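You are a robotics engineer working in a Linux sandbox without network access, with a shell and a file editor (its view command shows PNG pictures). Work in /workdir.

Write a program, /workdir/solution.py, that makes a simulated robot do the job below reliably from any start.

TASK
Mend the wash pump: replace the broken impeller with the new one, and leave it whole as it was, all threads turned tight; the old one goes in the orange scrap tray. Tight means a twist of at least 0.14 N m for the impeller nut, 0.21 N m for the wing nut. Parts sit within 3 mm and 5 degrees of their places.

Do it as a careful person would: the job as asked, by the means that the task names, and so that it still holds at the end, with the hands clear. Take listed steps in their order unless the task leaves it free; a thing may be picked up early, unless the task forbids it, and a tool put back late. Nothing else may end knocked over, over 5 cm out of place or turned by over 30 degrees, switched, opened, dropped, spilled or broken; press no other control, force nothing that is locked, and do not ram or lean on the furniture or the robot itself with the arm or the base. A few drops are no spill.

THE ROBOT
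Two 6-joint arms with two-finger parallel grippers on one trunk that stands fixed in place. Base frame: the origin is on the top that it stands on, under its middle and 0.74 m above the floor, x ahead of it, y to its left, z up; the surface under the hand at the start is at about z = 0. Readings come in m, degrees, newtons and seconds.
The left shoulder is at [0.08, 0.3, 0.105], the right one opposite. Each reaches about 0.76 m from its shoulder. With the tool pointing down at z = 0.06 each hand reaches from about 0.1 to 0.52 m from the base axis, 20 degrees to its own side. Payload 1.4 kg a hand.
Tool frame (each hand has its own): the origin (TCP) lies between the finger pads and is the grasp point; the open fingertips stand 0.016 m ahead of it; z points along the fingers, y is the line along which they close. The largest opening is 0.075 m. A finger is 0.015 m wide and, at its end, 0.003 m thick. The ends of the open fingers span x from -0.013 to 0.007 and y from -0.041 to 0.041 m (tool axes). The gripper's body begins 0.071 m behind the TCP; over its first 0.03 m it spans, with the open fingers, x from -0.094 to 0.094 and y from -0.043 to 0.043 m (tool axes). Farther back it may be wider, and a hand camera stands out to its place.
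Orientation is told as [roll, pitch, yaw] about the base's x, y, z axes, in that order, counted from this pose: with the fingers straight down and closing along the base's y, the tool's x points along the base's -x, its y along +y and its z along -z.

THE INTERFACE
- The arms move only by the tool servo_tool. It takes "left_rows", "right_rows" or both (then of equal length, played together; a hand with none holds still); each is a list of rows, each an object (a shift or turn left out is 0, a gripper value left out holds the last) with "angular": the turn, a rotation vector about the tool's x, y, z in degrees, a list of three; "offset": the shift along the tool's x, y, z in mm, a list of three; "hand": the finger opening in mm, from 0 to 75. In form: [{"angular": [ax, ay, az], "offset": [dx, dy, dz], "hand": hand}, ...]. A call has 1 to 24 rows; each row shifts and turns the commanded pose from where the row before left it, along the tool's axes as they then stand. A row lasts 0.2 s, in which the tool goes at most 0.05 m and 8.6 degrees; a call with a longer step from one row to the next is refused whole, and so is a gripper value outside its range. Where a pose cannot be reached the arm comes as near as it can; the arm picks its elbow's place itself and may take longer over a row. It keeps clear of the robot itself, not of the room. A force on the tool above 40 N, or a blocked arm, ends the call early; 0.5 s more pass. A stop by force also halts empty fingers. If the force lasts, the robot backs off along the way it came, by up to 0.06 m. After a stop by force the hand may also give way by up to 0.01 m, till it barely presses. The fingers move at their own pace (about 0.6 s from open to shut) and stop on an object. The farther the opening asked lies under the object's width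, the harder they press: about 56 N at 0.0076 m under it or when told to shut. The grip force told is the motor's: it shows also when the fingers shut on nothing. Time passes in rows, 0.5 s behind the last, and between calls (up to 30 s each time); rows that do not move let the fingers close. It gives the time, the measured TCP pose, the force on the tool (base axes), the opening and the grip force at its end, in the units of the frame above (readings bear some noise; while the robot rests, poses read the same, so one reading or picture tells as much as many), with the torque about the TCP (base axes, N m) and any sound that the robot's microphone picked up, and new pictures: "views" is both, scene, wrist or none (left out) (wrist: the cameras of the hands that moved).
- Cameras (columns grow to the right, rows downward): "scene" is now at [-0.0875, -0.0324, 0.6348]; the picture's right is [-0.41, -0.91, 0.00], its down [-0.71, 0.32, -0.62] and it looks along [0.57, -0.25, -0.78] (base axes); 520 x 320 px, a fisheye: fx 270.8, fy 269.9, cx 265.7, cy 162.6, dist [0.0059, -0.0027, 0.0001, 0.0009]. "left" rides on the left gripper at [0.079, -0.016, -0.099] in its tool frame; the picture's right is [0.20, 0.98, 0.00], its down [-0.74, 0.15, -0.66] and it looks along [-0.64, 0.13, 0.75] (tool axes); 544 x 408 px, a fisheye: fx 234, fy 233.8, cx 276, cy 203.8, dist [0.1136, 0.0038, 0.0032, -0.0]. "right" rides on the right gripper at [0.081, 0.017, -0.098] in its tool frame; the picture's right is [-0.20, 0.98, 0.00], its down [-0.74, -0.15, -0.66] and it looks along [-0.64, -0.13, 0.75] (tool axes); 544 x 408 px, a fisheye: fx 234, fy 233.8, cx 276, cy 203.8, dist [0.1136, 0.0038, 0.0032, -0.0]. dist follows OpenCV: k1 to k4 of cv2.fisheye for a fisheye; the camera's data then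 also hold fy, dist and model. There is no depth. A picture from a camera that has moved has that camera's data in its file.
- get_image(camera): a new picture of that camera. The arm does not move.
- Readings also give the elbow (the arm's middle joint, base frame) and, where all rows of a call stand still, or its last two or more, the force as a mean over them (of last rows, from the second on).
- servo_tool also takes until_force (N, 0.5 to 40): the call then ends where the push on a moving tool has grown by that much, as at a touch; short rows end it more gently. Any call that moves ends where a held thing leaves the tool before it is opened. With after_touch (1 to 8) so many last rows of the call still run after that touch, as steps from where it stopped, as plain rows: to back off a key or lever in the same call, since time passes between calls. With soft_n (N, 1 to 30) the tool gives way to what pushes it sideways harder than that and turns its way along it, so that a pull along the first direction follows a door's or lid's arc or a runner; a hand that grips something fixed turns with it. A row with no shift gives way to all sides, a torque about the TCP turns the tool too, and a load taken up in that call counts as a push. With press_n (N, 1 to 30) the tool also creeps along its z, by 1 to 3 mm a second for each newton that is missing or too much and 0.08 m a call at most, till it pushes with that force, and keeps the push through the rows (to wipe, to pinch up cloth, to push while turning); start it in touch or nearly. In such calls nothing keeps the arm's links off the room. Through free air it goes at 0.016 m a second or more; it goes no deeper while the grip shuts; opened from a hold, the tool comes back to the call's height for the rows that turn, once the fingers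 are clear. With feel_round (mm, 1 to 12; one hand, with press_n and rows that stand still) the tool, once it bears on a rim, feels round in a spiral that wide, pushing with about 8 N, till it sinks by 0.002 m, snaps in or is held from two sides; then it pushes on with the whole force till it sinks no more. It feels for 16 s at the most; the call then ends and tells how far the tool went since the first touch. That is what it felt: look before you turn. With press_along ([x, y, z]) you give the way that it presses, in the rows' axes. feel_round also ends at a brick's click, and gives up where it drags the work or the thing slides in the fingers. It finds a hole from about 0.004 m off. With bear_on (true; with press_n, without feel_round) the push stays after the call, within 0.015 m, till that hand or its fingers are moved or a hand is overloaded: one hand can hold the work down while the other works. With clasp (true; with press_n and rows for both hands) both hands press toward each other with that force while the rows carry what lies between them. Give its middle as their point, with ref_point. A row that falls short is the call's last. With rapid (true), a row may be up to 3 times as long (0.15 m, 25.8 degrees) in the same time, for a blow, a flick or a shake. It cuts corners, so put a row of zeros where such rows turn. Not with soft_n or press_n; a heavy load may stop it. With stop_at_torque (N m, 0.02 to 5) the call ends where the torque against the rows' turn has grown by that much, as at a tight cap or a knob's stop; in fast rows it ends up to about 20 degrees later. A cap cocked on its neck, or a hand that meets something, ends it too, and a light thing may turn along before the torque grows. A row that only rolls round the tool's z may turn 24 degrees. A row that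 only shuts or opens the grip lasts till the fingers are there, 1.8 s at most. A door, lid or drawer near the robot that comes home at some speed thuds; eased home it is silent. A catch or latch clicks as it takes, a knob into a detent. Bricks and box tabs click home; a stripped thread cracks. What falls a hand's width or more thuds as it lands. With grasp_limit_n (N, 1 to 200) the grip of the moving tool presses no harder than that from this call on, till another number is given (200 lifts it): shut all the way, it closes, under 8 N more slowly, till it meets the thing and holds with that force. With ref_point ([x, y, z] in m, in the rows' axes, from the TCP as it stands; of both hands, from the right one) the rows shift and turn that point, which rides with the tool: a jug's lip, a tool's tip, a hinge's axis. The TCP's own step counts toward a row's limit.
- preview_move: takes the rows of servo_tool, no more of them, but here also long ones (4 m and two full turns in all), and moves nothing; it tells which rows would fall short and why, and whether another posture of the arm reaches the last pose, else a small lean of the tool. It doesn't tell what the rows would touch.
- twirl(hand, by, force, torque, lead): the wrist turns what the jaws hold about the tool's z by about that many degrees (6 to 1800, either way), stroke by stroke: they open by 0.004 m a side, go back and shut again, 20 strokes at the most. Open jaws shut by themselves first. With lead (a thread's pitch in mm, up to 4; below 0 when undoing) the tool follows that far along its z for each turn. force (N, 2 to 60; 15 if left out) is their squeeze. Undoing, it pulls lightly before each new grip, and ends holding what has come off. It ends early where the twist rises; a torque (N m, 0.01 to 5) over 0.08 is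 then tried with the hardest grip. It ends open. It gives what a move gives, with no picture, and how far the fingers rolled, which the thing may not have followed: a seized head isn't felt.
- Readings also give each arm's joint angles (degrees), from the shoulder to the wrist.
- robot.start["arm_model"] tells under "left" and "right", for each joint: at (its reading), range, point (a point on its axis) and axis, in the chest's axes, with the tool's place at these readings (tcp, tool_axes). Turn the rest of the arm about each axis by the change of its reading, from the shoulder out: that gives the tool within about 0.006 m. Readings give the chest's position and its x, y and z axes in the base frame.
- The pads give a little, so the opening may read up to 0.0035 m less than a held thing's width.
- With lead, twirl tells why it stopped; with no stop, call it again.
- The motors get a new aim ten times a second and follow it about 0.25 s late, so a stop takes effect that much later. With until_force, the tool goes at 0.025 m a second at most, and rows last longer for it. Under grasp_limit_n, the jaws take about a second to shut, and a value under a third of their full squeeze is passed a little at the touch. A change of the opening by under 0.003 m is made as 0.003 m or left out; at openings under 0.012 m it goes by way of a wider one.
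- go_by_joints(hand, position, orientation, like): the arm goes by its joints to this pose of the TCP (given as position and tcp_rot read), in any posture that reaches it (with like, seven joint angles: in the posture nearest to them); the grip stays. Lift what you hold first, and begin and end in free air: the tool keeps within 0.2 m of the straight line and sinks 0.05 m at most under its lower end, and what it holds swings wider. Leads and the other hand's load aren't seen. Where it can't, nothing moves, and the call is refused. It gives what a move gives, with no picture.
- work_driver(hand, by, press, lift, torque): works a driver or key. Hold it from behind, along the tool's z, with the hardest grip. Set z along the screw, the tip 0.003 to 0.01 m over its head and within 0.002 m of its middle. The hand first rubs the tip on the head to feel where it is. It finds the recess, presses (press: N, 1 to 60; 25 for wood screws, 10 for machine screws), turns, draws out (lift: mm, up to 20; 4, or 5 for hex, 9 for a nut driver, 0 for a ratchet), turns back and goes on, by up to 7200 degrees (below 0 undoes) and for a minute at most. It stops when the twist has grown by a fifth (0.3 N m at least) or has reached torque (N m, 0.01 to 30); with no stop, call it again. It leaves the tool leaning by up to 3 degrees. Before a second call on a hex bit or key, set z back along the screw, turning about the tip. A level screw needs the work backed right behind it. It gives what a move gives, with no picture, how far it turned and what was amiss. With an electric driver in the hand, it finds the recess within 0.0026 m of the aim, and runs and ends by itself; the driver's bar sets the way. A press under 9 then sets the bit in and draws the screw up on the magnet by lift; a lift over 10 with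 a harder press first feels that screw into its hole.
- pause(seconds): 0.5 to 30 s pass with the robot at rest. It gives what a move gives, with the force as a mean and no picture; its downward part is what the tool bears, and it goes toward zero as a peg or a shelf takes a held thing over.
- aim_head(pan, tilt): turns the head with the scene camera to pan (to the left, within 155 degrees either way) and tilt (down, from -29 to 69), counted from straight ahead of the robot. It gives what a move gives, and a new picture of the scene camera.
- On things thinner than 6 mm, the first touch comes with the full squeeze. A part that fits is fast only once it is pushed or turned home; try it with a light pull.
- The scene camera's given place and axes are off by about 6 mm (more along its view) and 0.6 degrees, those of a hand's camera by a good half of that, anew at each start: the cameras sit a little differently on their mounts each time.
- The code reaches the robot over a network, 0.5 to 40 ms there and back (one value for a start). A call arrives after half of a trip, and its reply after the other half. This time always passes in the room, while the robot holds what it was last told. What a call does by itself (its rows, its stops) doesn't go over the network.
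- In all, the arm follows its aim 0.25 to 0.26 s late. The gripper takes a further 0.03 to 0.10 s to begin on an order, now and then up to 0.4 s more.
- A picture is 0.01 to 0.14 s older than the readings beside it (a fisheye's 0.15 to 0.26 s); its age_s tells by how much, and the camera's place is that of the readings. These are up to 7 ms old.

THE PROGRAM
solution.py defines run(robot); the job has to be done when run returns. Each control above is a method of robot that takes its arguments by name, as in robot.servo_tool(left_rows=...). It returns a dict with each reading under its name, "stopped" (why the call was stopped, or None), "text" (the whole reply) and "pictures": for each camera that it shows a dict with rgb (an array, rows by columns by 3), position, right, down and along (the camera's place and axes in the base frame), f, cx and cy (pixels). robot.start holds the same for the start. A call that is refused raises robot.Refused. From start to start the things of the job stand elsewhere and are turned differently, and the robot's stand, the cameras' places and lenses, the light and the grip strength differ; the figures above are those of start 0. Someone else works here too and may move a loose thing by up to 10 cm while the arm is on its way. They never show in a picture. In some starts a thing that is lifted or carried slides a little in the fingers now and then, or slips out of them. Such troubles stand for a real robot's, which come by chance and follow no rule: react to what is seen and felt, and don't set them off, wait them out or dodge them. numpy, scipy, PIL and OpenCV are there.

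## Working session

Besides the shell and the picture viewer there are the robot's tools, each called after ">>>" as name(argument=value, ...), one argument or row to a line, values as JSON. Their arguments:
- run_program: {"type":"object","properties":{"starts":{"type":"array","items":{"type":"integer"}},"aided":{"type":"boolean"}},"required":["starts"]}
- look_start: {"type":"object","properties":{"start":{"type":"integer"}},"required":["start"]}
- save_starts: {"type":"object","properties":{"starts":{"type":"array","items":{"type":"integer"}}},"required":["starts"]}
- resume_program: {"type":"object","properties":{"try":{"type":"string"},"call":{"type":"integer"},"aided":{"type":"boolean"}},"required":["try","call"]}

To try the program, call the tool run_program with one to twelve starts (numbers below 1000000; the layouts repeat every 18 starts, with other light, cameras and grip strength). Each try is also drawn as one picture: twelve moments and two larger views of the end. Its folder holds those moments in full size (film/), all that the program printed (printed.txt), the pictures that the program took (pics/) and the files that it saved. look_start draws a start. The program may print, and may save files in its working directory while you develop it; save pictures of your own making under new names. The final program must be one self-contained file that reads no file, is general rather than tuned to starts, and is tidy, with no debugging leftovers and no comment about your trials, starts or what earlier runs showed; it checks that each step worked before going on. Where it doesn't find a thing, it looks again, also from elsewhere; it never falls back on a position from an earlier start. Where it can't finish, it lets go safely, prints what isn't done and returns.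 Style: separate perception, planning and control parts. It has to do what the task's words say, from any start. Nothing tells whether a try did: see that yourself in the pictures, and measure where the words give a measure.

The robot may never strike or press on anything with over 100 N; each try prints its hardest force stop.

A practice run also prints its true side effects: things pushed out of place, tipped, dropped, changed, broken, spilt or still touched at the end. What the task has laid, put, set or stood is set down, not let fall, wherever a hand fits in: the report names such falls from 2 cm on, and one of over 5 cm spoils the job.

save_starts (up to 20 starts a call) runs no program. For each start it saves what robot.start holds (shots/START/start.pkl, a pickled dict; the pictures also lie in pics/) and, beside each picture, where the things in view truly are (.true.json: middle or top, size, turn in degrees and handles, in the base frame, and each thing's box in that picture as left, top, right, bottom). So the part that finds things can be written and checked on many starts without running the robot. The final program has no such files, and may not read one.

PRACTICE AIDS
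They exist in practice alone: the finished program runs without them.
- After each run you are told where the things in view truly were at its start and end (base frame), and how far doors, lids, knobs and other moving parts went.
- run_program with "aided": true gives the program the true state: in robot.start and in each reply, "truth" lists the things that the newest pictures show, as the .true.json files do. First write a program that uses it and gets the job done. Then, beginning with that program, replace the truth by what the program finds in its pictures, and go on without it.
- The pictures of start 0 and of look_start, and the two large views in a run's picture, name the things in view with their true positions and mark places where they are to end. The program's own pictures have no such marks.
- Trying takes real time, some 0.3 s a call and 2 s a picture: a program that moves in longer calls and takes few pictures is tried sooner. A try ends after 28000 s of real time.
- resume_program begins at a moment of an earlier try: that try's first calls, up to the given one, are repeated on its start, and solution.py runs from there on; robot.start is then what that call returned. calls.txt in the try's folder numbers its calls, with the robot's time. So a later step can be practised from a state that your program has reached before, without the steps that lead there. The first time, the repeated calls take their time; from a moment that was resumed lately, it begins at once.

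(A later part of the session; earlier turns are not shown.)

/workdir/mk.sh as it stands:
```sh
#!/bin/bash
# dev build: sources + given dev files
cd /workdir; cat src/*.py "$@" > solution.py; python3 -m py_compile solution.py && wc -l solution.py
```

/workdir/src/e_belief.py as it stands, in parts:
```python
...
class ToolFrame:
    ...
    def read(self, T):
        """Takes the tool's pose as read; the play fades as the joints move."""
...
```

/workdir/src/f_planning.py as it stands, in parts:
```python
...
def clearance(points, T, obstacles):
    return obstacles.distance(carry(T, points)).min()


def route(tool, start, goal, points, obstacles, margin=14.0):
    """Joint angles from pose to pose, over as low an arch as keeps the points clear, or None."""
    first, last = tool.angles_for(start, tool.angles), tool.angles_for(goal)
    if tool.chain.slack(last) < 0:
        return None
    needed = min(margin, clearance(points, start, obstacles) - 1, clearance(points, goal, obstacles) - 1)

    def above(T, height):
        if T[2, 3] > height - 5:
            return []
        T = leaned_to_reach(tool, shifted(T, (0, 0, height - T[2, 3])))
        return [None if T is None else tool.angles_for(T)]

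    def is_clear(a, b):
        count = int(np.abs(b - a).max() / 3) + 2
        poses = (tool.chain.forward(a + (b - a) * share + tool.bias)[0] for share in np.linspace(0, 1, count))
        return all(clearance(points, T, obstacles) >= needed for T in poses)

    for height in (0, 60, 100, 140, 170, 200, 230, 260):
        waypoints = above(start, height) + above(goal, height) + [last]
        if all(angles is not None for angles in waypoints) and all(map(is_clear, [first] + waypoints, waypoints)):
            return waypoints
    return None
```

```bash
cd /workdir; python3 - <<'EOF'
p='/workdir/src/f_planning.py'; s=open(p).read()
s=s.replace("needed = min(margin, clearance(points, start, obstacles) - 1, clearance(points, goal, obstacles) - 1)","ends = min(clearance(points, start, obstacles), clearance(points, goal, obstacles))\n    needed = min(margin, 0.65 * ends, ends - 1)")
open(p,'w').write(s)
EOF
./mk.sh dev/lab.py dev/t6.py; for s in 0 1 5; do python3 dev/fake.py $s 2>&1 | grep -e 'no route' -e lean -e Error -e Trouble -e 'pull'| cut -c1-200; done
```

```text
1107 solution.py
#42 [92.4 w0] pull 2185 r p[ 225.59 -149.15  139.57] yaw 115.0 lag[-0.  0.  0.][ 0. -0. -0.] F[ 0.5 -0.6  0.1] T[ 0.02 -0.01  0.02] open 13.0 gf 0.1 q[ 52.  -7. 108.  79.  90. -63.]
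#83 [183.1 w0] pull 2185 r p[ 320.   -100.    139.57] yaw 115.0 lag[0. 0. 0.][ 0. -0.  0.] F[ 0.5 -0.6  0.1] T[ 0.02 -0.01  0.02] open 13.0 gf 0.1 q[ 45.  15.  84.  81.  90. -70.]
#143 [298.2 w0] pull 2280 l p[225.59 -50.85 139.83] yaw 30.2 lag[-0. -0. -0.][-0. -0. -0.] F[-0.8 -0.5 -0.2] T[ 0.01  0.   -0.02] open 13.0 gf 0.1 q[58. 26. 69. 85. 90. 88.]
lean 20
#42 [93.8 w0] pull 2222 r p[225.59 -49.15 139.67] yaw 151.6 lag[-0. -0.  0.][-0.  0.  0.] F[-1.5 -0.9  0. ] T[-0.01  0.01  0.  ] open 13.0 gf 0.0 q[ 65.   6.  95.  79.  90. -87.]
#102 [209.7 w0] pull 2288 l p[225.59  49.15 139.86] yaw 38.4 lag[-0.  0.  0.][ 0.  0. -0.] F[-0.3 -1.1 -0.1] T[ 0.   -0.02  0.  ] open 13.0 gf 0.0 q[48.  6. 95. 79. 90. 87.]
#144 [303.9 w0] pull 2296 l p[320.     0.   139.88] yaw 45.9 lag[-0.  0. -0.][-0. -0.  0.] F[-0.3 -1.1 -0.1] T[ 0.   -0.02  0.  ] open 13.0 gf 0.0 q[43. 29. 65. 86. 90. 89.]
lean 12
#42 [94.2 w0] pull 2226 r p[225.59   0.85 139.68] yaw 156.2 lag[ 0. -0. -0.][ 0. -0. -0.] F[ 0.3  0.4 -0.2] T[-0.02 -0.02  0.03] open 13.0 gf 0.1 q[ 69.  16.  83.  81.  90. -88.]
#102 [211.5 w0] pull 2295 l p[225.59  99.15 139.87] yaw 44.5 lag[ 0. -0. -0.][ 0. -0.  0.] F[0.5 0.9 0.5] T[0.   0.02 0.  ] open 13.0 gf 0.1 q[ 41.  -3. 104.  79.  90.  85.]
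#145 [306.6 w0] pull 2301 l p[320.    50.   139.89] yaw 51.1 lag[ 0.  0. -0.][-0. -0.  0.] F[0.5 0.9 0.5] T[0.   0.02 0.  ] open 13.0 gf 0.1 q[37. 20. 78. 82. 90. 88.]
lean 8
```

>>> run_program(
  starts=[0,1,5],
  aided=true,
)

```text
start 0: the program crashed; ended at 336 s after 166 calls; force stops 0; side effects: wp wing1 is still touched; picture: runs/007_start0/film.png
truly, at the start (base frame, m): new impeller middle [0.222, -0.261, 0.015], turned 57.0 degrees; guide ring middle [0.26, -0.1, 0.091], turned -90.0 degrees; pump housing middle [0.253, -0.1, 0.104], turned -90.0 degrees; wing nut middle [0.32, -0.1, 0.12], turned -90.0 degrees; wing nut middle [0.226, -0.051, 0.12], turned -90.0 degrees; wing nut middle [0.226, -0.149, 0.12], turned -90.0 degrees; scrap top [0.229, -0.386, 0.012], turned 171.0 degrees; orange scrap tray middle [0.229, -0.386, 0.019], turned 171.0 degrees; wash pump motor middle [0.26, -0.1, 0.065], turned -90.0 degrees; pump leaflet middle [0.602, -0.124, 0.133], turned -90.0 degrees; green parts board middle [0.27, -0.1, 0.004], turned -90.0 degrees; teal t-shirt middle [0.311, -0.667, 0.032], its own corners (two of the hem, then the upper outer ends) [[0.315, -0.746, 0.001], [0.307, -0.674, 0.001], [0.409, -0.618, 0.001], [0.234, -0.722, 0.001]], the middle of its top edge [0.333, -0.583, 0.005], 21% lying open
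truly, at the end (base frame, m): new impeller middle [0.222, -0.261, 0.015], turned 58.0 degrees; guide ring middle [0.26, -0.1, 0.091], turned -90.0 degrees; pump housing middle [0.253, -0.1, 0.104], turned -90.0 degrees; wing nut middle [0.378, -0.286, 0.018], turned -18.0 degrees; wing nut middle [0.228, -0.051, 0.135], turned 9.0 degrees; wing nut middle [0.377, -0.227, 0.018], turned -8.0 degrees; scrap top [0.229, -0.386, 0.012], turned 171.0 degrees; wash pump motor middle [0.26, -0.1, 0.065], turned -90.0 degrees; green parts board middle [0.27, -0.1, 0.004], turned -90.0 degrees; orange scrap tray middle [0.229, -0.386, 0.019], turned 171.0 degrees; teal t-shirt middle [0.311, -0.667, 0.032], its own corners (two of the hem, then the upper outer ends) [[0.315, -0.746, 0.001], [0.307, -0.674, 0.001], [0.409, -0.618, 0.001], [0.234, -0.722, 0.001]], the middle of its top edge [0.333, -0.583, 0.005], 21% lying open; pump leaflet middle [0.602, -0.124, 0.133], turned -90.0 degrees
172.0 tilt 0 z[114. 134.] believed 29
#158 [314.4 w646] stroke l p[224.54 -56.06 134.62] yaw -150.6 lag[-0.12  0.32 -0.64][-0.18  0.3   0.05] F[ 0.2  -0.56 -0.44] T[ 0.01 -0.04  0.02] open 41.5 gf 0.0 q[ 66.  28.  66.  87.  82. -84.]
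wing nut c[226. -51. 124.] yaw 9.0 tilt 0 z[114. 134.] believed -151
   see sup 0.73 n 195 d[ 1.19  1.38 -0.51  0.33 -0.04  0.04] sd[1.04 0.96 0.63 0.19 0.2  0.24]
#162 [322.1 w662] stroke l p[223.72 -57.16 130.74] yaw -150.1 lag[-0.37  0.65  3.76][-0.32  0.33 -0.49] F[ 0.7 -2.6  1.1] T[-0.04  0.01 -0.02] open 41.7 gf 0.0 q[ 70.  30.  65.  87.  91. -79.]
wing nut c[226. -51. 125.] yaw -173.0 tilt 0 z[115. 135.] believed 29
#163 [327.2 w673] stroke l p[222.88 -55.32 131.63] yaw -150.2 lag[ 0.52 -1.18  3.35][-0.42  0.28 -0.38] F[ 0.9 -2.6  1.2] T[0.01 0.01 0.03] open 41.7 gf 0.0 q[ 70.  29.  66.  87.  91. -79.]
wing nut c[226. -51. 125.] yaw 8.0 tilt 0 z[115. 135.] believed -151
#164 [332.2 w684] stroke l p[222.83 -56.61 133.06] yaw -150.1 lag[0.52 0.11 2.45][-0.25  0.38 -0.48] F[-0.5  1.1 -0.4] T[-0.05 -0.02  0.03] open 41.7 gf 0.1 q[ 70.  29.  65.  88.  91. -79.]
wing nut c[226. -51. 126.] yaw -172.0 tilt 0 z[116. 136.] believed 29
#166 [336.2 w695] pull 2280 l p[226.58 -56.18 140.49] yaw 30.1 lag[-1.66  0.32 -0.6 ][-1.07  0.75 -0.53] F[-1.    1.69 -0.87] T[ 0.   -0.06  0.05] open 13.4 gf 15.5 q[53. 29. 67. 88. 81. 84.]
wing nut c[228. -51. 135.] yaw 9.0 tilt 13 z[122. 149.]
Traceback (most recent call last):
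  File "solution.py", line 1085, in run
    unscrew(L,pump,nuts[1]); set_down(L,np.array([380,py+330,0]))
    ~~~~~~~^^^^^^^^^^^^^^^^
  File "solution.py", line 1057, in unscrew
    h.move(T(y1,12),pace=6); show(h,'off'); h.look()
    ~~~~~~^^^^^^^^^^^^^^^^^
  File "solution.py", line 882, in move
    return self.follow([between(start, T, (n + 1) / count) for n in range(count)], pace, **options)
           ~~~~~~~~~~~^^^^^^^^^^^^^^^^^^^^^^^^^^^^^^^^^^^^^^^^^^^^^^^^^^^^^^^^^^^^^^^^^^^^^^^^^^^^^
  File "solution.py", line 872, in follow
    rows = self.rows_along(self.readings_for(poses), pace, swing)
                           ~~~~~~~~~~~~~~~~~^^^^^^^
  File "solution.py", line 867, in readings_for
    raise Trouble(f'the {self.side} arm cannot reach there')
<run_path>.Trouble: the left arm cannot reach there

start 1: the program crashed; ended at 241 s after 128 calls; force stops 0; side effects: none; picture: runs/007_start1/film.png
truly, at the start (base frame, m): new impeller middle [0.136, -0.203, 0.015], turned -54.0 degrees; guide ring middle [0.26, 0.0, 0.091], turned -90.0 degrees; pump housing middle [0.253, 0.0, 0.104], turned -90.0 degrees; wing nut middle [0.32, 0.0, 0.12], turned -90.0 degrees; wing nut middle [0.226, 0.049, 0.12], turned -90.0 degrees; wing nut middle [0.226, -0.049, 0.12], turned -90.0 degrees; scrap top [0.25, -0.31, 0.012], turned -90.0 degrees; orange scrap tray middle [0.25, -0.31, 0.019], turned -90.0 degrees; teal t-shirt middle [0.311, -0.567, 0.032], its own corners (two of the hem, then the upper outer ends) [[0.315, -0.646, 0.001], [0.307, -0.574, 0.001], [0.409, -0.518, 0.001], [0.234, -0.622, 0.001]], the middle of its top edge [0.333, -0.483, 0.005], 21% lying open; wash pump motor middle [0.26, 0.0, 0.065], turned -90.0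 degrees; green parts board middle [0.27, 0.0, 0.004], turned -90.0 degrees; pump leaflet middle [0.595, 0.0, 0.133], turned -90.0 degrees
truly, at the end (base frame, m): new impeller middle [0.136, -0.203, 0.015], turned -54.0 degrees; guide ring middle [0.26, 0.0, 0.091], turned -90.0 degrees; pump housing middle [0.253, 0.0, 0.104], turned -90.0 degrees; wing nut middle [0.32, 0.0, 0.12], turned -90.0 degrees; wing nut middle [0.368, -0.136, 0.018], turned -172.0 degrees; scrap top [0.25, -0.31, 0.012], turned -90.0 degrees; wash pump motor middle [0.26, 0.0, 0.065], turned -90.0 degrees; green parts board middle [0.27, 0.0, 0.004], turned -90.0 degrees; orange scrap tray middle [0.25, -0.31, 0.019], turned -90.0 degrees; teal t-shirt middle [0.311, -0.567, 0.032], its own corners (two of the hem, then the upper outer ends) [[0.315, -0.646, 0.001], [0.307, -0.574, 0.001], [0.409, -0.518, 0.001], [0.234, -0.622, 0.001]], the middle of its top edge [0.333, -0.483, 0.005], 21% lying open; pump leaflet middle [0.595, 0.0, 0.133], turned -90.0 degrees
 83. 91. 87.]
wing nut c[226.  48. 131.] yaw 19.0 tilt 0 z[121. 141.]
#107 [217.4 w448] off l p[234.17  49.51 151.3 ] yaw 39.1 lag[-0.97  0.08  0.06][0.08 0.45 0.35] F[-1.28  0.96 -0.98] T[-0.03 -0.01  0.02] open 13.4 gf 16.3 q[46.  9. 89. 86. 91. 87.]
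   route 1 0.08
#112 [222.2 w463] hover l p[381.97 328.34  54.13] yaw 5.5 lag[-2.03  1.59 -1.53][-0.01  0.4  -0.11] F[-1.12  0.1   0.32] T[-0.02  0.02  0.03] open 13.4 gf 16.8 q[-7. 24. 92. 67. 91.  1.]
#114 [224.4 w468] near l p[379.62 329.76  31.81] yaw 5.2 lag[0.33 0.26 0.68][ 0.1  -0.06  0.14] F[-0.08  0.02  0.32] T[0.   0.05 0.01] open 13.4 gf 16.8 q[-7. 25. 96. 63. 91.  1.]
#115 [225.9 w471] down -1.5 l p[379.19 329.26  26.87] yaw 5.1 lag[ 0.74  0.76 -0.89][0.09 0.03 0.24] F[2.86 0.58 7.32] T[ 0.02 -0.04  0.05] open 13.4 gf 16.5 q[-7. 25. 97. 62. 91.  1.]
wing nut c[370. 340.  18.] yaw -15.0 tilt 1 z[ 8. 28.] believed [379.24 329.21   7.37]
#117 [227.2 w475] released l p[378.99 329.57  25.01] yaw 5.1 lag[0.94 0.46 0.91][ 0.16 -0.46  0.24] F[-0.27 -0.13  1.46] T[ 0.   -0.03  0.  ] open 37.4 gf 0.0 q[-7. 26. 96. 62. 91.  1.]
wing nut c[370. 340.  18.] yaw -15.0 tilt 0 z[ 8. 28.] believed [378.87 329.51   8.  ]
   route 3 0.21
   see sup 0.70 n 239 d[ 0.22 -3.16  2.08 -0.34 -0.1   0.31] sd[1.57 1.69 0.91 0.28 0.26 0.27]
   see sup 0.62 n 221 d[-0.67 -1.    1.49 -0.01  0.06  0.14] sd[1.02 1.03 0.69 0.22 0.2  0.21]
#128 [240.6 w494] at nut l p[328.45  -2.58 129.35] yaw -90.4 lag[ 0.73 -0.35  0.59][-0.11 -0.25 -0.07] F[ 1.16 -1.18  0.9 ] T[ 0.01  0.06 -0.04] open 44.4 gf 0.2 q[ 49.  35.  56.  87.  86. -38.]
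Traceback (most recent call last):
  File "solution.py", line 1086, in run
    if py>=-20: unscrew(L,pump,nuts[0]); set_down(L,np.array([380,py+270,0]))
                ~~~~~~~^^^^^^^^^^^^^^^^
  File "solution.py", line 1046, in unscrew
    rows+=stroke_rows(h,at(),y0,y1,rise,7.5 if stroke==0 else 22.5)+[{}]
          ~~~~~~~~~~~^^^^^^^^^^^^^^^^^^^^^^^^^^^^^^^^^^^^^^^^^^^^^^
  File "solution.py", line 1034, in stroke_rows
    return h.rows_along(h.readings_for(P),40,25.5 if step>8.5 else 8.5)
                        ~~~~~~~~~~~~~~^^^
  File "solution.py", line 867, in readings_for
    raise Trouble(f'the {self.side} arm cannot reach there')
<run_path>.Trouble: the left arm cannot reach there

start 5: the program ran to its end; ended at 447 s after 234 calls; force stops 0; side effects: none; picture: runs/007_start5/film.png
truly, at the start (base frame, m): new impeller middle [0.254, -0.142, 0.015], turned -99.0 degrees; guide ring middle [0.26, 0.05, 0.091], turned -90.0 degrees; pump housing middle [0.253, 0.05, 0.104], turned -90.0 degrees; wing nut middle [0.32, 0.05, 0.12], turned -90.0 degrees; wing nut middle [0.226, 0.099, 0.12], turned -90.0 degrees; wing nut middle [0.226, 0.001, 0.12], turned -90.0 degrees; scrap top [0.25, -0.26, 0.012], turned -90.0 degrees; orange scrap tray middle [0.25, -0.26, 0.019], turned -90.0 degrees; teal t-shirt middle [0.311, -0.517, 0.032], its own corners (two of the hem, then the upper outer ends) [[0.315, -0.596, 0.001], [0.307, -0.524, 0.001], [0.409, -0.468, 0.001], [0.234, -0.572, 0.001]], the middle of its top edge [0.333, -0.433, 0.005], 21% lying open; wash pump motor middle [0.26, 0.05, 0.065], turned -90.0 degrees; green parts board middle [0.27, 0.05, 0.004], turned -90.0 degrees; pump leaflet middle [0.595, 0.05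, 0.133], turned -90.0 degrees
truly, at the end (base frame, m): new impeller middle [0.254, -0.142, 0.015], turned -99.0 degrees; guide ring middle [0.26, 0.05, 0.091], turned -90.0 degrees; pump housing middle [0.302, 0.231, 0.038], turned -88.0 degrees; impeller nut middle [0.26, 0.05, 0.099], turned -90.0 degrees; wing nut middle [0.372, 0.328, 0.018], turned -16.0 degrees; wing nut middle [0.377, 0.391, 0.018], turned -5.0 degrees; wing nut middle [0.376, -0.08, 0.018], turned -164.0 degrees; scrap top [0.25, -0.26, 0.012], turned -90.0 degrees; orange scrap tray middle [0.25, -0.26, 0.019], turned -90.0 degrees; teal t-shirt middle [0.311, -0.517, 0.032], its own corners (two of the hem, then the upper outer ends) [[0.315, -0.596, 0.001], [0.307, -0.524, 0.001], [0.409, -0.468, 0.001], [0.234, -0.572, 0.001]], the middle of its top edge [0.333, -0.433, 0.005], 21% lying open; wash pump motor middle [0.26, 0.05, 0.065], turned -90.0 degrees; green parts board middle [0.27, 0.05, 0.004], turned -90.0 degrees; pump leaflet middle [0.595, 0.05, 0.133], turned -90.0 degrees
6.8 w770] down -1.5 l p[312.17 224.88  64.93] yaw -49.7 lag[-1.67 -0.47 -1.6 ][ 0.19  0.06 -0.2 ] F[-0.11 -0.25 -0.27] T[ 0.02  0.01 -0.02] open 43.9 gf 35.8 q[ 17.   0. 117.  55.  86. -35.]
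pump housing c[302. 231.  40.] yaw -88.0 tilt 1 z[ 9. 72.] believed [311.77 225.27   8.13]
#196 [367.9 w772] down -3.5 l p[312.66 224.78  63.25] yaw -49.7 lag[-2.17 -0.37 -1.91][ 0.19  0.06 -0.2 ] F[ 0.16 -0.69  1.32] T[0.1  0.1  0.01] open 43.9 gf 36.3 q[ 17.   0. 117.  55.  86. -35.]
pump housing c[302. 231.  39.] yaw -88.0 tilt 1 z[ 7. 70.] believed [312.26 225.17   6.45]
#197 [369.0 w776] down -5.5 l p[312.34 224.17  62.66] yaw -49.7 lag[-1.86  0.23 -3.32][ 0.27  0.12 -0.2 ] F[ 2.5  -0.54  6.84] T[-0.07  0.33  0.05] open 43.9 gf 35.5 q[ 18.   0. 117.  55.  86. -35.]
pump housing c[302. 231.  38.] yaw -88.0 tilt 1 z[ 8. 69.] believed [312.   224.48   5.86]
#199 [370.4 w779] released l p[311.54 224.39  61.55] yaw -49.7 lag[-1.06  0.03 -2.22][ 0.25 -0.02 -0.19] F[ 0.44 -0.28  1.88] T[ 0.02  0.03 -0.01] open 67.7 gf 0.0 q[ 18.   0. 118.  55.  86. -35.]
pump housing c[302. 231.  38.] yaw -88.0 tilt 0 z[ 8. 68.] believed [311.06 224.71   8.  ]
   route 1 0.06
   see sup 0.84 n 102 d[ 0.18 -0.72 -0.72 -0.05  0.01 -0.01] sd[1.53 1.59 0.79 0.26 0.25 0.27]
   route 1 0.09
   see sup 0.81 n 89 d[-0.36  0.44 -0.28  0.1   0.08 -0.01] sd[1.34 1.49 0.77 0.26 0.24 0.27]
   route 1 0.14
   see sup 0.83 n 88 d[ 1.15  1.43 -0.94  0.2  -0.12  0.05] sd[1.51 1.46 0.79 0.27 0.27 0.27]
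   route 1 0.07
   see sup 0.72 n 79 d[-0.43 -1.74 -0.05 -0.26  0.06 -0.05] sd[1.31 1.34 0.73 0.25 0.24 0.27]
   route 3 0.43
   see sup 0.85 n 92 d[ 0.06  2.34 -1.29  0.42  0.08  0.08] sd[1.38 1.56 0.83 0.27 0.26 0.27]
   route 3 0.32
   see sup 0.88 n 92 d[ 0.69  2.3  -1.71  0.36 -0.03  0.09] sd[1.54 1.45 0.83 0.28 0.27 0.27]
   route 1 0.13
   route 1 0.1
   see sup 0.87 n 103 d[-1.    1.01 -1.    0.04  0.14  0.06] sd[1.6  1.71 0.95 0.28 0.26 0.28]
   route 1 0.08
   see sup 0.84 n 90 d[ 0.76  0.22 -0.72  0.02 -0.03 -0.05] sd[1.44 1.5  0.91 0.27 0.25 0.27]
   route 1 0.14
   see sup 0.90 n 92 d[-2.33 -0.68 -1.   -0.19  0.31  0.07] sd[1.42 1.62 0.93 0.29 0.26 0.27]
   route 1 0.06
   see sup 0.77 n 77 d[ 0.31 -0.7  -0.51 -0.15  0.01 -0.03] sd[1.3  1.42 0.85 0.26 0.24 0.27]
   route 3 0.45
   see sup 0.91 n 88 d[ 1.78 -0.28 -1.48 -0.13 -0.22 -0.08] sd[1.5  1.53 0.96 0.28 0.26 0.27]
   route 3 0.31
   see sup 0.84 n 93 d[-0.21 -0.9   0.33 -0.15 -0.05  0.02] sd[1.41 1.63 0.95 0.29 0.26 0.27]
   route 3 0.18
```

```bash
cd /workdir; ls runs; cat runs/007_start1/printed.txt | grep -v -e fingers -e route | cut -c1-190
```

```text
002_start0
003_start0
003_start1
003_start5
004_start1
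005_start1
006_start1
007_start0
007_start1
007_start5
   mount [-3.95 -2.97 -2.89 -0.63 -0.14 -0.12] [-3.67 -4.24 -2.87]
   mount [-3.69 -2.89 -3.21 -0.72 -0.11 -0.21] [-3.43 -4.44 -3.25]
   mount [-3.68 -2.91 -3.18 -0.7  -0.09 -0.17] [-3.48 -4.36 -3.24]
#8 [9.2 w17] cal r p[248. -17. 191.] yaw 56.1 lag[ 0.91  0.35 -1.  ][-0.03 -0.22  0.2 ] F[-1.82 -2.03 -1.87] T[0.01 0.01 0.  ] open 75.0 gf 0.1 q[56. 18. 67. 85. 90.  0.]
   see sup 0.77 n 315 d[ 4.48 -9.3  -0.19 -1.29  1.14  0.71] sd[18.4  19.98  9.9   2.98  2.73  2.89]
   dq [ 1.27 -0.88  1.25 -1.98  0.53  1.62] pump [263.76   1.59   8.08] 0.2933375614772664
#10 [12.6 w23] cal r p[254.96  -8.39 174.23] yaw -23.4 lag[-0.47  0.04  0.77][ 0.19  0.16 -0.33] F[1.22 1.5  0.9 ] T[-0.03 -0.03  0.04] open 75.0 gf 0.1 q[48. 16. 74. 85. 89. 71.]
   see sup 0.80 n 319 d[ 1.37 -2.72 -1.16 -0.31 -0.42 -0.12] sd[2.2  1.99 1.15 0.38 0.36 0.36]
   dq [ 1.3  -0.68  0.89 -1.77  0.25  1.82] pump [263.27   1.68   8.11] 0.05319823506700607
#12 [15.8 w28] cal r p[248.77 -17.68 163.65] yaw 56.2 lag[0.55 0.45 1.1 ][-0.04 -0.31  0.12] F[1.15 0.96 0.38] T[-0.01  0.02 -0.02] open 75.0 gf 0.0 q[55. 21. 70. 85. 90. -2.]
   see sup 0.77 n 262 d[-2.48  1.35  1.22  0.15  0.26  0.3 ] sd[1.69 1.81 0.98 0.32 0.3  0.31]
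   dq [ 1.21 -0.63  0.93 -1.9   0.31  1.75] pump [263.5    1.99   8.11] 0.12343693295369851
#14 [19.1 w32] cal r p[253.36  -8.89 174.26] yaw 136.3 lag[0.25 0.84 1.14][ 0.08 -0.2   0.27] F[1.77 2.21 1.34] T[-0.03  0.01  0.03] open 75.0 gf 0.0 q[ 62.  16.  75.  85.  90. -74.]
   see sup 0.73 n 315 d[-1.12 -2.37  0.96 -0.57 -0.07  0.22] sd[1.64 2.   1.   0.32 0.3  0.3 ]
   dq [ 1.11 -1.05  1.56 -2.26  0.13  1.73] pump [262.59   0.95   8.13] 0.07442230354029511
#16 [21.5 w37] cal r p[237.45 -33.74 185.07] yaw 87.4 lag[-0.23 -0.2   0.32][-0.   -0.11 -0.52] F[-0.03  1.02 -0.08] T[-0.01  0.02  0.03] open 75.0 gf 0.0 q[ 59.  13.  76.  84.  90. -29.]
   see sup 0.74 n 307 d[ 2.11 -0.81 -0.11 -0.05 -0.08 -0.34] sd[1.5  1.67 0.93 0.28 0.25 0.28]
   dq [ 1.13 -1.01  1.51 -2.25  0.09  1.63] pump [262.87   1.13   8.13] 0.13174249875204236
   see sup 0.68 n 258 d[-0.92 -1.11 -0.97 -0.16  0.22  0.  ] sd[0.84 0.97 0.65 0.19 0.18 0.22]
   see sup 0.67 n 182 d[-0.31  0.2  -0.15  0.04  0.1   0.1 ] sd[0.73 0.96 0.62 0.2  0.17 0.2 ]
#23 [26.9 w49] at nut r p[228.5  -48.03 129.6 ] yaw 90.1 lag[0.18 0.22 0.09][-0.04  0.14  0.04] F[-1.28 -2.09 -0.99] T[ 0.01 -0.03  0.01] open 44.0 gf 0.0 q[ 59.  16.  85.  81.  90. -31.]
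#24 [32.3 w62] stroke r p[228.9  -47.12 128.98] yaw -28.3 lag[-0.16 -1.38  0.43][-0.26 -0.29 -0.59] F[ 0.39  0.58 -0.09] T[-0.02  0.01  0.03] open 41.7 gf 0.1 q[47. 10. 93. 79. 90. 75.]
wing nut c[226. -49. 120.] yaw -30.0 tilt 0 z[110. 130.] believed 151
   see sup 0.74 n 256 d[ 1.19 -1.27 -0.4  -0.16 -0.47  0.12] sd[1.76 1.52 1.05 0.3  0.29 0.28]
#28 [39.6 w77] stroke r p[228.65 -47.94 129.77] yaw -28.6 lag[0.21 0.67 0.66][ 0.29 -0.03 -0.16] F[1.7 1.9 0.3] T[-0.05  0.    0.03] open 42.0 gf 0.1 q[47.  9. 93. 79. 90. 75.]
wing nut c[226. -49. 121.] yaw 145.0 tilt 0 z[111. 131.] believed -29
#29 [44.6 w90] stroke r p[228.75 -47.93 130.69] yaw -28.5 lag[0.1  0.68 0.26][ 0.16  0.15 -0.26] F[1.4 2.1 0.7] T[-0.06  0.02  0.02] open 42.3 gf 0.0 q[47.  9. 93. 79. 90. 75.]
wing nut c[226. -49. 121.] yaw -50.0 tilt 0 z[111. 131.] believed 151
#30 [49.5 w101] stroke r p[229.06 -47.93 131.17] yaw -28.6 lag[-0.2   0.69  0.26][ 0.2   0.02 -0.16] F[0.6 1.3 0.7] T[ 0.   -0.03  0.  ] open 42.3 gf 0.1 q[47.  9. 93. 80. 90. 75.]
wing nut c[226. -49. 122.] yaw 128.0 tilt 0 z[112. 132.] believed -29
#31 [54.6 w117] stroke r p[228.98 -48.44 131.25] yaw -28.4 lag[-0.11  1.19  0.67][ 0.25 -0.11 -0.36] F[0.84 1.32 0.87] T[-0.02 -0.01  0.01] open 42.3 gf 0.0 q[47.  9. 93. 80. 90. 75.]
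wing nut c[226. -49. 122.] yaw -51.0 tilt 0 z[112. 132.] believed 151
   see sup 0.75 n 260 d[ 0.37 -1.18 -1.   -0.09 -0.08 -0.07] sd[0.63 0.63 0.43 0.16 0.16 0.19]
#35 [62.0 w132] stroke r p[229.64 -47.6  132.52] yaw -28.5 lag[-0.59  0.69 -0.05][ 0.08  0.05 -0.3 ] F[1.7 2.1 0.7] T[-0.02  0.02 -0.02] open 42.3 gf 0.2 q[47.  9. 93. 80. 91. 75.]
wing nut c[226. -49. 123.] yaw 129.0 tilt 0 z[113. 133.] believed -29
#36 [66.9 w141] stroke r p[229.33 -47.11 133.02] yaw -28.6 lag[-0.29  0.2  -0.04][ 0.09  0.05 -0.2 ] F[ 0.4  0.5 -1.1] T[ 0.01 -0.05  0.03] open 42.3 gf 0.0 q[47.  9. 93. 80. 90. 75.]
wing nut c[226. -49. 123.] yaw -51.0 tilt 0 z[113. 133.] believed 151
#37 [71.9 w151] stroke r p[229.74 -47.02 134.22] yaw -28.7 lag[-0.7   0.11 -0.73][-0.   0.1 -0.1] F[1.3 0.1 1.4] T[-0.01  0.    0.04] open 42.3 gf 0.1 q[47.  9. 92. 80. 90. 75.]
wing nut c[226. -49. 124.] yaw 130.0 tilt 0 z[114. 134.] believed -29
#38 [77.0 w164] stroke r p[229.51 -46.23 135.  ] yaw -28.6 lag[-0.5  -0.68 -1.02][ 0.09  0.05 -0.2 ] F[1.03 1.06 1.14] T[-0.01 -0.01 -0.01] open 42.3 gf 0.1 q[47.  9. 92. 80. 90. 75.]
wing nut c[226. -49. 124.] yaw -51.0 tilt 0 z[114. 134.] believed 151
   see sup 0.74 n 266 d[ 0.17 -0.29 -0.35  0.03 -0.03 -0.1 ] sd[0.58 0.59 0.42 0.15 0.14 0.17]
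#42 [84.4 w179] stroke r p[229.65 -47.48 134.99] yaw -29.0 lag[-0.55  0.71 -0.52][ 0.04 -0.05  0.27] F[ 0.2  0.  -0.3] T[-0.02  0.    0.04] open 42.3 gf 0.1 q[47.  9. 92. 80. 90. 75.]
wing nut c[226. -49. 125.] yaw 127.0 tilt 0 z[115. 135.] believed -29
#43 [89.3 w190] stroke r p[229.94 -47.08 135.58] yaw -28.8 lag[-0.86  0.33 -0.59][ 0.04 -0.05  0.07] F[1.  2.5 1.4] T[-0.02 -0.02 -0.01] open 42.3 gf 0.1 q[47.  9. 92. 80. 90. 75.]
wing nut c[226. -49. 125.] yaw -51.0 tilt 0 z[115. 135.] believed 151
#44 [94.3 w200] stroke r p[229.24 -46.91 135.68] yaw -29.1 lag[-0.16  0.15 -0.18][0.01 0.08 0.27] F[1.5 1.4 1.6] T[-0.03  0.01  0.04] open 42.3 gf 0.1 q[47.  9. 92. 80. 90. 75.]
wing nut c[226. -49. 126.] yaw 128.0 tilt 0 z[116. 136.] believed -29
#46 [98.2 w214] pull 2221 r p[228.75 -47.69 139.36] yaw 150.5 lag[0.31 0.94 0.62][0.15 0.07 0.7 ] F[-0.09 -0.46 -1.59] T[ 0.04  0.02 -0.04] open 13.4 gf 16.4 q[ 63.   7.  93.  81.  90. -88.]
wing nut c[226. -49. 128.] yaw -51.0 tilt 0 z[118. 138.]
#47 [99.5 w217] off r p[228.97 -47.04 150.81] yaw 150.6 lag[-0.23 -0.69  0.57][-0.2   0.27  0.6 ] F[ 0.25 -0.13 -0.81] T[ 0.03  0.   -0.02] open 13.4 gf 16.3 q[ 63.   7.  91.  83.  90. -88.]
#52 [105.5 w235] hover r p[ 370.66 -131.14   54.64] yaw 28.5 lag[-0.61  1.16 -2.14][0.19 0.33 0.21] F[0.22 0.14 0.7 ] T[-0.03  0.   -0.02] open 13.4 gf 16.4 q[28. 30. 83. 69. 90. -2.]
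#54 [107.8 w238] near r p[ 369.56 -130.21   32.17] yaw 28.6 lag[0.45 0.23 0.3 ][-0.08 -0.32  0.15] F[-1.85 -0.99  0.18] T[-0.01  0.    0.01] open 13.4 gf 16.2 q[28. 31. 86. 65. 90. -2.]
#55 [109.3 w242] down -1.5 r p[ 370.04 -129.71   27.51] yaw 28.6 lag[-0.03 -0.26 -1.51][-0.18 -0.14  0.15] F[0.98 0.93 6.51] T[-0.01 -0.06  0.02] open 13.4 gf 16.2 q[28. 31. 87. 63. 90. -2.]
wing nut c[ 368. -136.   18.] yaw -172.0 tilt 0 z[ 8. 28.] believed [ 369.99 -129.68    8.01]
#57 [111.1 w246] released r p[ 369.84 -129.81   27.8 ] yaw 28.6 lag[ 0.17 -0.16 -1.81][-0.04 -0.18  0.14] F[0.17 0.22 0.7 ] T[ 0.    0.01 -0.01] open 37.4 gf 0.1 q[28. 31. 87. 64. 90. -2.]
wing nut c[ 368. -136.   18.] yaw -172.0 tilt 0 z[ 8. 28.] believed [ 369.78 -129.82    8.  ]
   mount [-0.37  4.19 -1.58  0.58  0.16  0.05] [-0.64  5.28 -1.98]
   mount [-0.06  4.13 -2.05  0.65  0.17  0.1 ] [-0.33  5.39 -2.47]
   mount [ 0.05  4.13 -2.14  0.63  0.19  0.09] [-0.25  5.35 -2.59]
#69 [124.5 w268] cal l p[251.6  19.6 190.5] yaw -55.3 lag[ 0.5  -0.79 -0.5 ][ 0.33 -0.13 -0.31] F[-1.18  0.91 -0.79] T[ 0.03 -0.02  0.02] open 74.6 gf 0.0 q[55. 18. 68. 84. 90.  0.]
   see sup 0.76 n 295 d[ 0.81 20.03 -2.27  2.97  2.17  1.93] sd[18.33 19.73  9.93  2.97  2.74  2.75]
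   dq [ 1.73 -1.67  1.89 -3.75 -0.05 -0.75] pump [266.9   -0.02   8.39] -0.6648409915991237
#71 [128.0 w274] cal l p[257.     9.54 174.49] yaw -135.3 lag[0.76 1.1  0.49][ 0.05 -0.19 -0.4 ] F[ 1.28 -1.96  0.93] T[-0.01  0.    0.  ] open 74.6 gf 0.0 q[ 61.  15.  76.  84.  91. -71.]
   see sup 0.77 n 284 d[ 0.68  3.    1.51  0.86 -0.36 -0.12] sd[1.87 2.2  1.17 0.38 0.35 0.37]
   dq [ 1.54 -2.15  2.67 -4.39 -0.54 -0.73] pump [266.21   0.34   8.4 ] -0.53154341478747
#73 [131.3 w281] cal l p[252.14  20.35 166.12] yaw -56.1 lag[-0.12 -0.83 -0.79][ 0.12 -0.01  0.32] F[-1.98  2.29 -1.54] T[ 0.05  0.   -0.01] open 74.6 gf 0.0 q[54. 20. 70. 85. 91.  0.]
   see sup 0.77 n 258 d[-0.61 -1.03  0.25 -0.17  0.22  0.14] sd[1.69 1.81 0.99 0.32 0.3  0.32]
   dq [ 1.57 -2.15  2.7  -4.41 -0.42 -0.81] pump [266.43   0.23   8.39] -0.5745496283858088
#75 [134.7 w286] cal l p[257.93   9.87 173.91] yaw 24.1 lag[-0.27  0.43  1.3 ][-0.43  0.12  0.46] F[ 0.24 -0.72 -0.42] T[-0.04 -0.01 -0.04] open 74.6 gf 0.1 q[47. 16. 76. 85. 90. 73.]
   see sup 0.82 n 317 d[ 0.89 -0.33 -1.41 -0.15 -0.43  0.25] sd[1.77 1.75 1.01 0.32 0.31 0.3 ]
   dq [ 1.61 -1.84  2.18 -4.   -0.57 -0.66] pump [265.8   -0.4    8.45] -0.36437137054316265
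#77 [137.2 w290] cal l p[240.6   33.51 183.4 ] yaw -24.9 lag[0.3  1.54 1.12][-0.14 -0.07 -0.31] F[ 0.66 -0.65 -0.33] T[-0.03  0.01 -0.01] open 74.6 gf 0.0 q[50. 14. 75. 85. 90. 28.]
   see sup 0.77 n 305 d[-1.19 -0.7  -0.35 -0.13  0.18 -0.21] sd[1.55 1.59 0.92 0.27 0.26 0.28]
   dq [ 1.61 -1.8   2.11 -3.97 -0.52 -0.63] pump [265.85  -0.45   8.45] -0.3745277894639489
   see sup 0.74 n 232 d[-0.3   0.93 -0.07  0.13  0.07 -0.18] sd[1.46 1.68 0.96 0.28 0.26 0.28]
   see sup 0.67 n 196 d[ 1.39  1.42  0.4   0.14 -0.08  0.11] sd[0.68 0.77 0.63 0.18 0.17 0.21]
#83 [143.1 w301] at nut l p[232.8   48.36 130.07] yaw -90.3 lag[ 0.24  0.36 -0.03][ 0.18  0.12 -0.09] F[ 0.34 -1.1   0.68] T[-0.01  0.01 -0.02] open 43.5 gf 0.1 q[ 58.  17.  84.  83.  91. -3
#85 [150.9 w321] stroke l p[233.96  49.6  129.7 ] yaw -140.4 lag[-0.38  0.04  0.89][-0.24  0.07 -0.22] F[ 0.33 -1.02  0.08] T[ 0.   -0.02  0.02] open 41.7 gf 0.1 q[ 62.  11.  92.  81.  91. -
wing nut c[225.  49. 120.] yaw 38.0 tilt 0 z[110. 130.] believed -141
   see sup 0.69 n 216 d[ 0.43  1.48 -0.19  0.42 -0.17 -0.16] sd[1.44 1.73 1.02 0.3  0.28 0.28]
#89 [158.3 w336] stroke l p[233.09  48.58 130.53] yaw -140.5 lag[0.04 0.27 0.28][-0.14  0.06 -0.12] F[ 1.9 -1.1  1.4] T[0.01 0.02 0.  ] open 42.0 gf 0.0 q[ 62.  11.  92.  82.  91. -76.]
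wing nut c[225.  49. 121.] yaw -146.0 tilt 0 z[111. 131.] believed 39
#90 [163.2 w346] stroke l p[232.49  48.8  131.73] yaw -140.6 lag[ 0.64  0.06 -0.42][-0.08 -0.01 -0.02] F[ 1.1 -1.4 -0.8] T[-0.03 -0.01  0.03] open 42.3 gf 0.1 q[ 62.  10.  92.  82.  91. -76.
wing nut c[225.  49. 121.] yaw 18.0 tilt 0 z[111. 131.] believed -141
#91 [168.2 w355] stroke l p[233.54  49.17 132.06] yaw -140.8 lag[-0.36 -0.35 -0.22][-0.01 -0.09  0.18] F[ 2.  -1.8  1.2] T[ 0.04 -0.02  0.  ] open 42.3 gf 0.0 q[ 62.  10.  92.  82.  91. -77.
wing nut c[225.  49. 122.] yaw -163.0 tilt 0 z[112. 132.] believed 39
#92 [173.3 w366] stroke l p[233.02  49.3  133.12] yaw -140.8 lag[ 0.14 -0.45 -0.82][-0.16 -0.08  0.18] F[ 0.89 -2.03  0.81] T[ 0.03 -0.01  0.  ] open 42.3 gf 0.2 q[ 62.  10.  91.  82.  91. -
wing nut c[225.  49. 122.] yaw 18.0 tilt 0 z[112. 132.] believed -141
   see sup 0.72 n 217 d[ 0.54  0.32  0.1   0.13 -0.06  0.02] sd[0.58 0.74 0.5  0.18 0.16 0.21]
#96 [180.7 w377] stroke l p[233.36  48.97 132.72] yaw -140.5 lag[-0.35 -0.04  0.11][ 0.08  0.11 -0.11] F[ 1.4 -2.1  1.1] T[ 0.01 -0.01  0.03] open 42.3 gf 0.1 q[ 62.  10.  92.  82.  91. -76.
wing nut c[225.  49. 123.] yaw -162.0 tilt 0 z[113. 133.] believed 39
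#97 [185.6 w385] stroke l p[233.24  48.58 133.1 ] yaw -140.4 lag[-0.25  0.35  0.21][-0.07  0.12 -0.21] F[ 0.9 -2.1  1.3] T[0.02 0.01 0.03] open 42.3 gf 0.0 q[ 62.  11.  91.  82.  91. -76.]
wing nut c[225.  49. 123.] yaw 17.0 tilt 0 z[113. 133.] believed -141
#98 [190.6 w396] stroke l p[232.96  49.09 133.58] yaw -140.5 lag[ 0.05 -0.16  0.21][-0.07  0.12 -0.11] F[ 0.5 -1.   1. ] T[-0.01  0.05  0.03] open 42.3 gf 0.0 q[ 62.  10.  91.  82.  91. -76.
wing nut c[225.  49. 124.] yaw -162.0 tilt 0 z[114. 134.] believed 39
#99 [195.7 w408] stroke l p[233.05  48.79 134.52] yaw -140.6 lag[-0.06  0.14 -0.19][0.07 0.26 0.  ] F[ 0.54 -0.52  0.13] T[ 0.03 -0.02  0.02] open 42.3 gf 0.0 q[ 62.  10.  91.  82.  91. -76.
wing nut c[225.  49. 124.] yaw 16.0 tilt 0 z[114. 134.] believed -141
   see sup 0.73 n 218 d[-0.87 -0.17 -0.15  0.16 -0.02 -0.18] sd[0.58 0.77 0.53 0.17 0.15 0.19]
#102 [201.9 w418] stroke l p[232.72  49.02 135.65] yaw -140.6 lag[-0.07  0.1  -0.82][ 0.06  0.25 -0.  ] F[-0.8  2.6 -1.4] T[-0.03  0.02 -0.03] open 42.3 gf 0.0 q[ 62.  10.  91.  83.  91. -76
wing nut c[225.  49. 125.] yaw -163.0 tilt 0 z[115. 135.] believed 39
#103 [206.9 w427] stroke l p[232.61  49.13 135.3 ] yaw -140.6 lag[ 0.03 -0.01 -0.02][-0.16  0.19 -0.01] F[ 1.3 -2.3  0.8] T[-0.01  0.03  0.04] open 42.3 gf 0.1 q[ 62.  11.  91.  83.  91. -76
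wing nut c[225.  49. 125.] yaw 18.0 tilt 0 z[115. 135.] believed -141
#104 [212.2 w436] stroke l p[232.22  48.94 135.84] yaw -140.5 lag[ 0.43  0.18 -0.02][ 0.12  0.17 -0.1 ] F[-1.1  0.7 -0.5] T[0.02 0.01 0.02] open 42.3 gf 0.2 q[ 62.  10.  91.  83.  91. -76.]
wing nut c[225.  49. 126.] yaw -162.0 tilt 0 z[116. 136.] believed 39
#106 [216.1 w446] pull 2290 l p[233.11  49.58 139.31] yaw 39.0 lag[-0.42 -0.5   0.99][-0.14  0.25  0.44] F[ 0.09 -0.11 -1.22] T[ 0.01  0.01 -0.01] open 13.4 gf 16.8 q[46.  9. 92. 83. 91. 87.
wing nut c[226.  48. 131.] yaw 19.0 tilt 0 z[121. 141.]
#107 [217.4 w448] off l p[234.17  49.51 151.3 ] yaw 39.1 lag[-0.97  0.08  0.06][0.08 0.45 0.35] F[-1.28  0.96 -0.98] T[-0.03 -0.01  0.02] open 13.4 gf 16.3 q[46.  9. 89. 86. 91. 87.]
#112 [222.2 w463] hover l p[381.97 328.34  54.13] yaw 5.5 lag[-2.03  1.59 -1.53][-0.01  0.4  -0.11] F[-1.12  0.1   0.32] T[-0.02  0.02  0.03] open 13.4 gf 16.8 q[-7. 24. 92. 67. 91.  1.]
#114 [224.4 w468] near l p[379.62 329.76  31.81] yaw 5.2 lag[0.33 0.26 0.68][ 0.1  -0.06  0.14] F[-0.08  0.02  0.32] T[0.   0.05 0.01] open 13.4 gf 16.8 q[-7. 25. 96. 63. 91.  1.]
#115 [225.9 w471] down -1.5 l p[379.19 329.26  26.87] yaw 5.1 lag[ 0.74  0.76 -0.89][0.09 0.03 0.24] F[2.86 0.58 7.32] T[ 0.02 -0.04  0.05] open 13.4 gf 16.5 q[-7. 25. 97. 62. 91.  1.]
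wing nut c[370. 340.  18.] yaw -15.0 tilt 1 z[ 8. 28.] believed [379.24 329.21   7.37]
#117 [227.2 w475] released l p[378.99 329.57  25.01] yaw 5.1 lag[0.94 0.46 0.91][ 0.16 -0.46  0.24] F[-0.27 -0.13  1.46] T[ 0.   -0.03  0.  ] open 37.4 gf 0.0 q[-7. 26. 96. 62. 91.  1.]
wing nut c[370. 340.  18.] yaw -15.0 tilt 0 z[ 8. 28.] believed [378.87 329.51   8.  ]
   see sup 0.70 n 239 d[ 0.22 -3.16  2.08 -0.34 -0.1   0.31] sd[1.57 1.69 0.91 0.28 0.26 0.27]
   see sup 0.62 n 221 d[-0.67 -1.    1.49 -0.01  0.06  0.14] sd[1.02 1.03 0.69 0.22 0.2  0.21]
#128 [240.6 w494] at nut l p[328.45  -2.58 129.35] yaw -90.4 lag[ 0.73 -0.35  0.59][-0.11 -0.25 -0.07] F[ 1.16 -1.18  0.9 ] T[ 0.01  0.06 -0.04] open 44.4 gf 0.2 q[ 49.  35.  56.  87.  86. -
Traceback (most recent call last):
  File "solution.py", line 1086, in run
    if py>=-20: unscrew(L,pump,nuts[0]); set_down(L,np.array([380,py+270,0]))
                ~~~~~~~^^^^^^^^^^^^^^^^
  File "solution.py", line 1046, in unscrew
    rows+=stroke_rows(h,at(),y0,y1,rise,7.5 if stroke==0 else 22.5)+[{}]
          ~~~~~~~~~~~^^^^^^^^^^^^^^^^^^^^^^^^^^^^^^^^^^^^^^^^^^^^^^
  File "solution.py", line 1034, in stroke_rows
    return h.rows_along(h.readings_for(P),40,25.5 if step>8.5 else 8.5)
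                        ~~~~~~~~~~~~~~^^^
  File "solution.py", line 867, in readings_for
    raise Trouble(f'the {self.side} arm cannot reach there')
<run_path>.Trouble: the left arm cannot reach there
```

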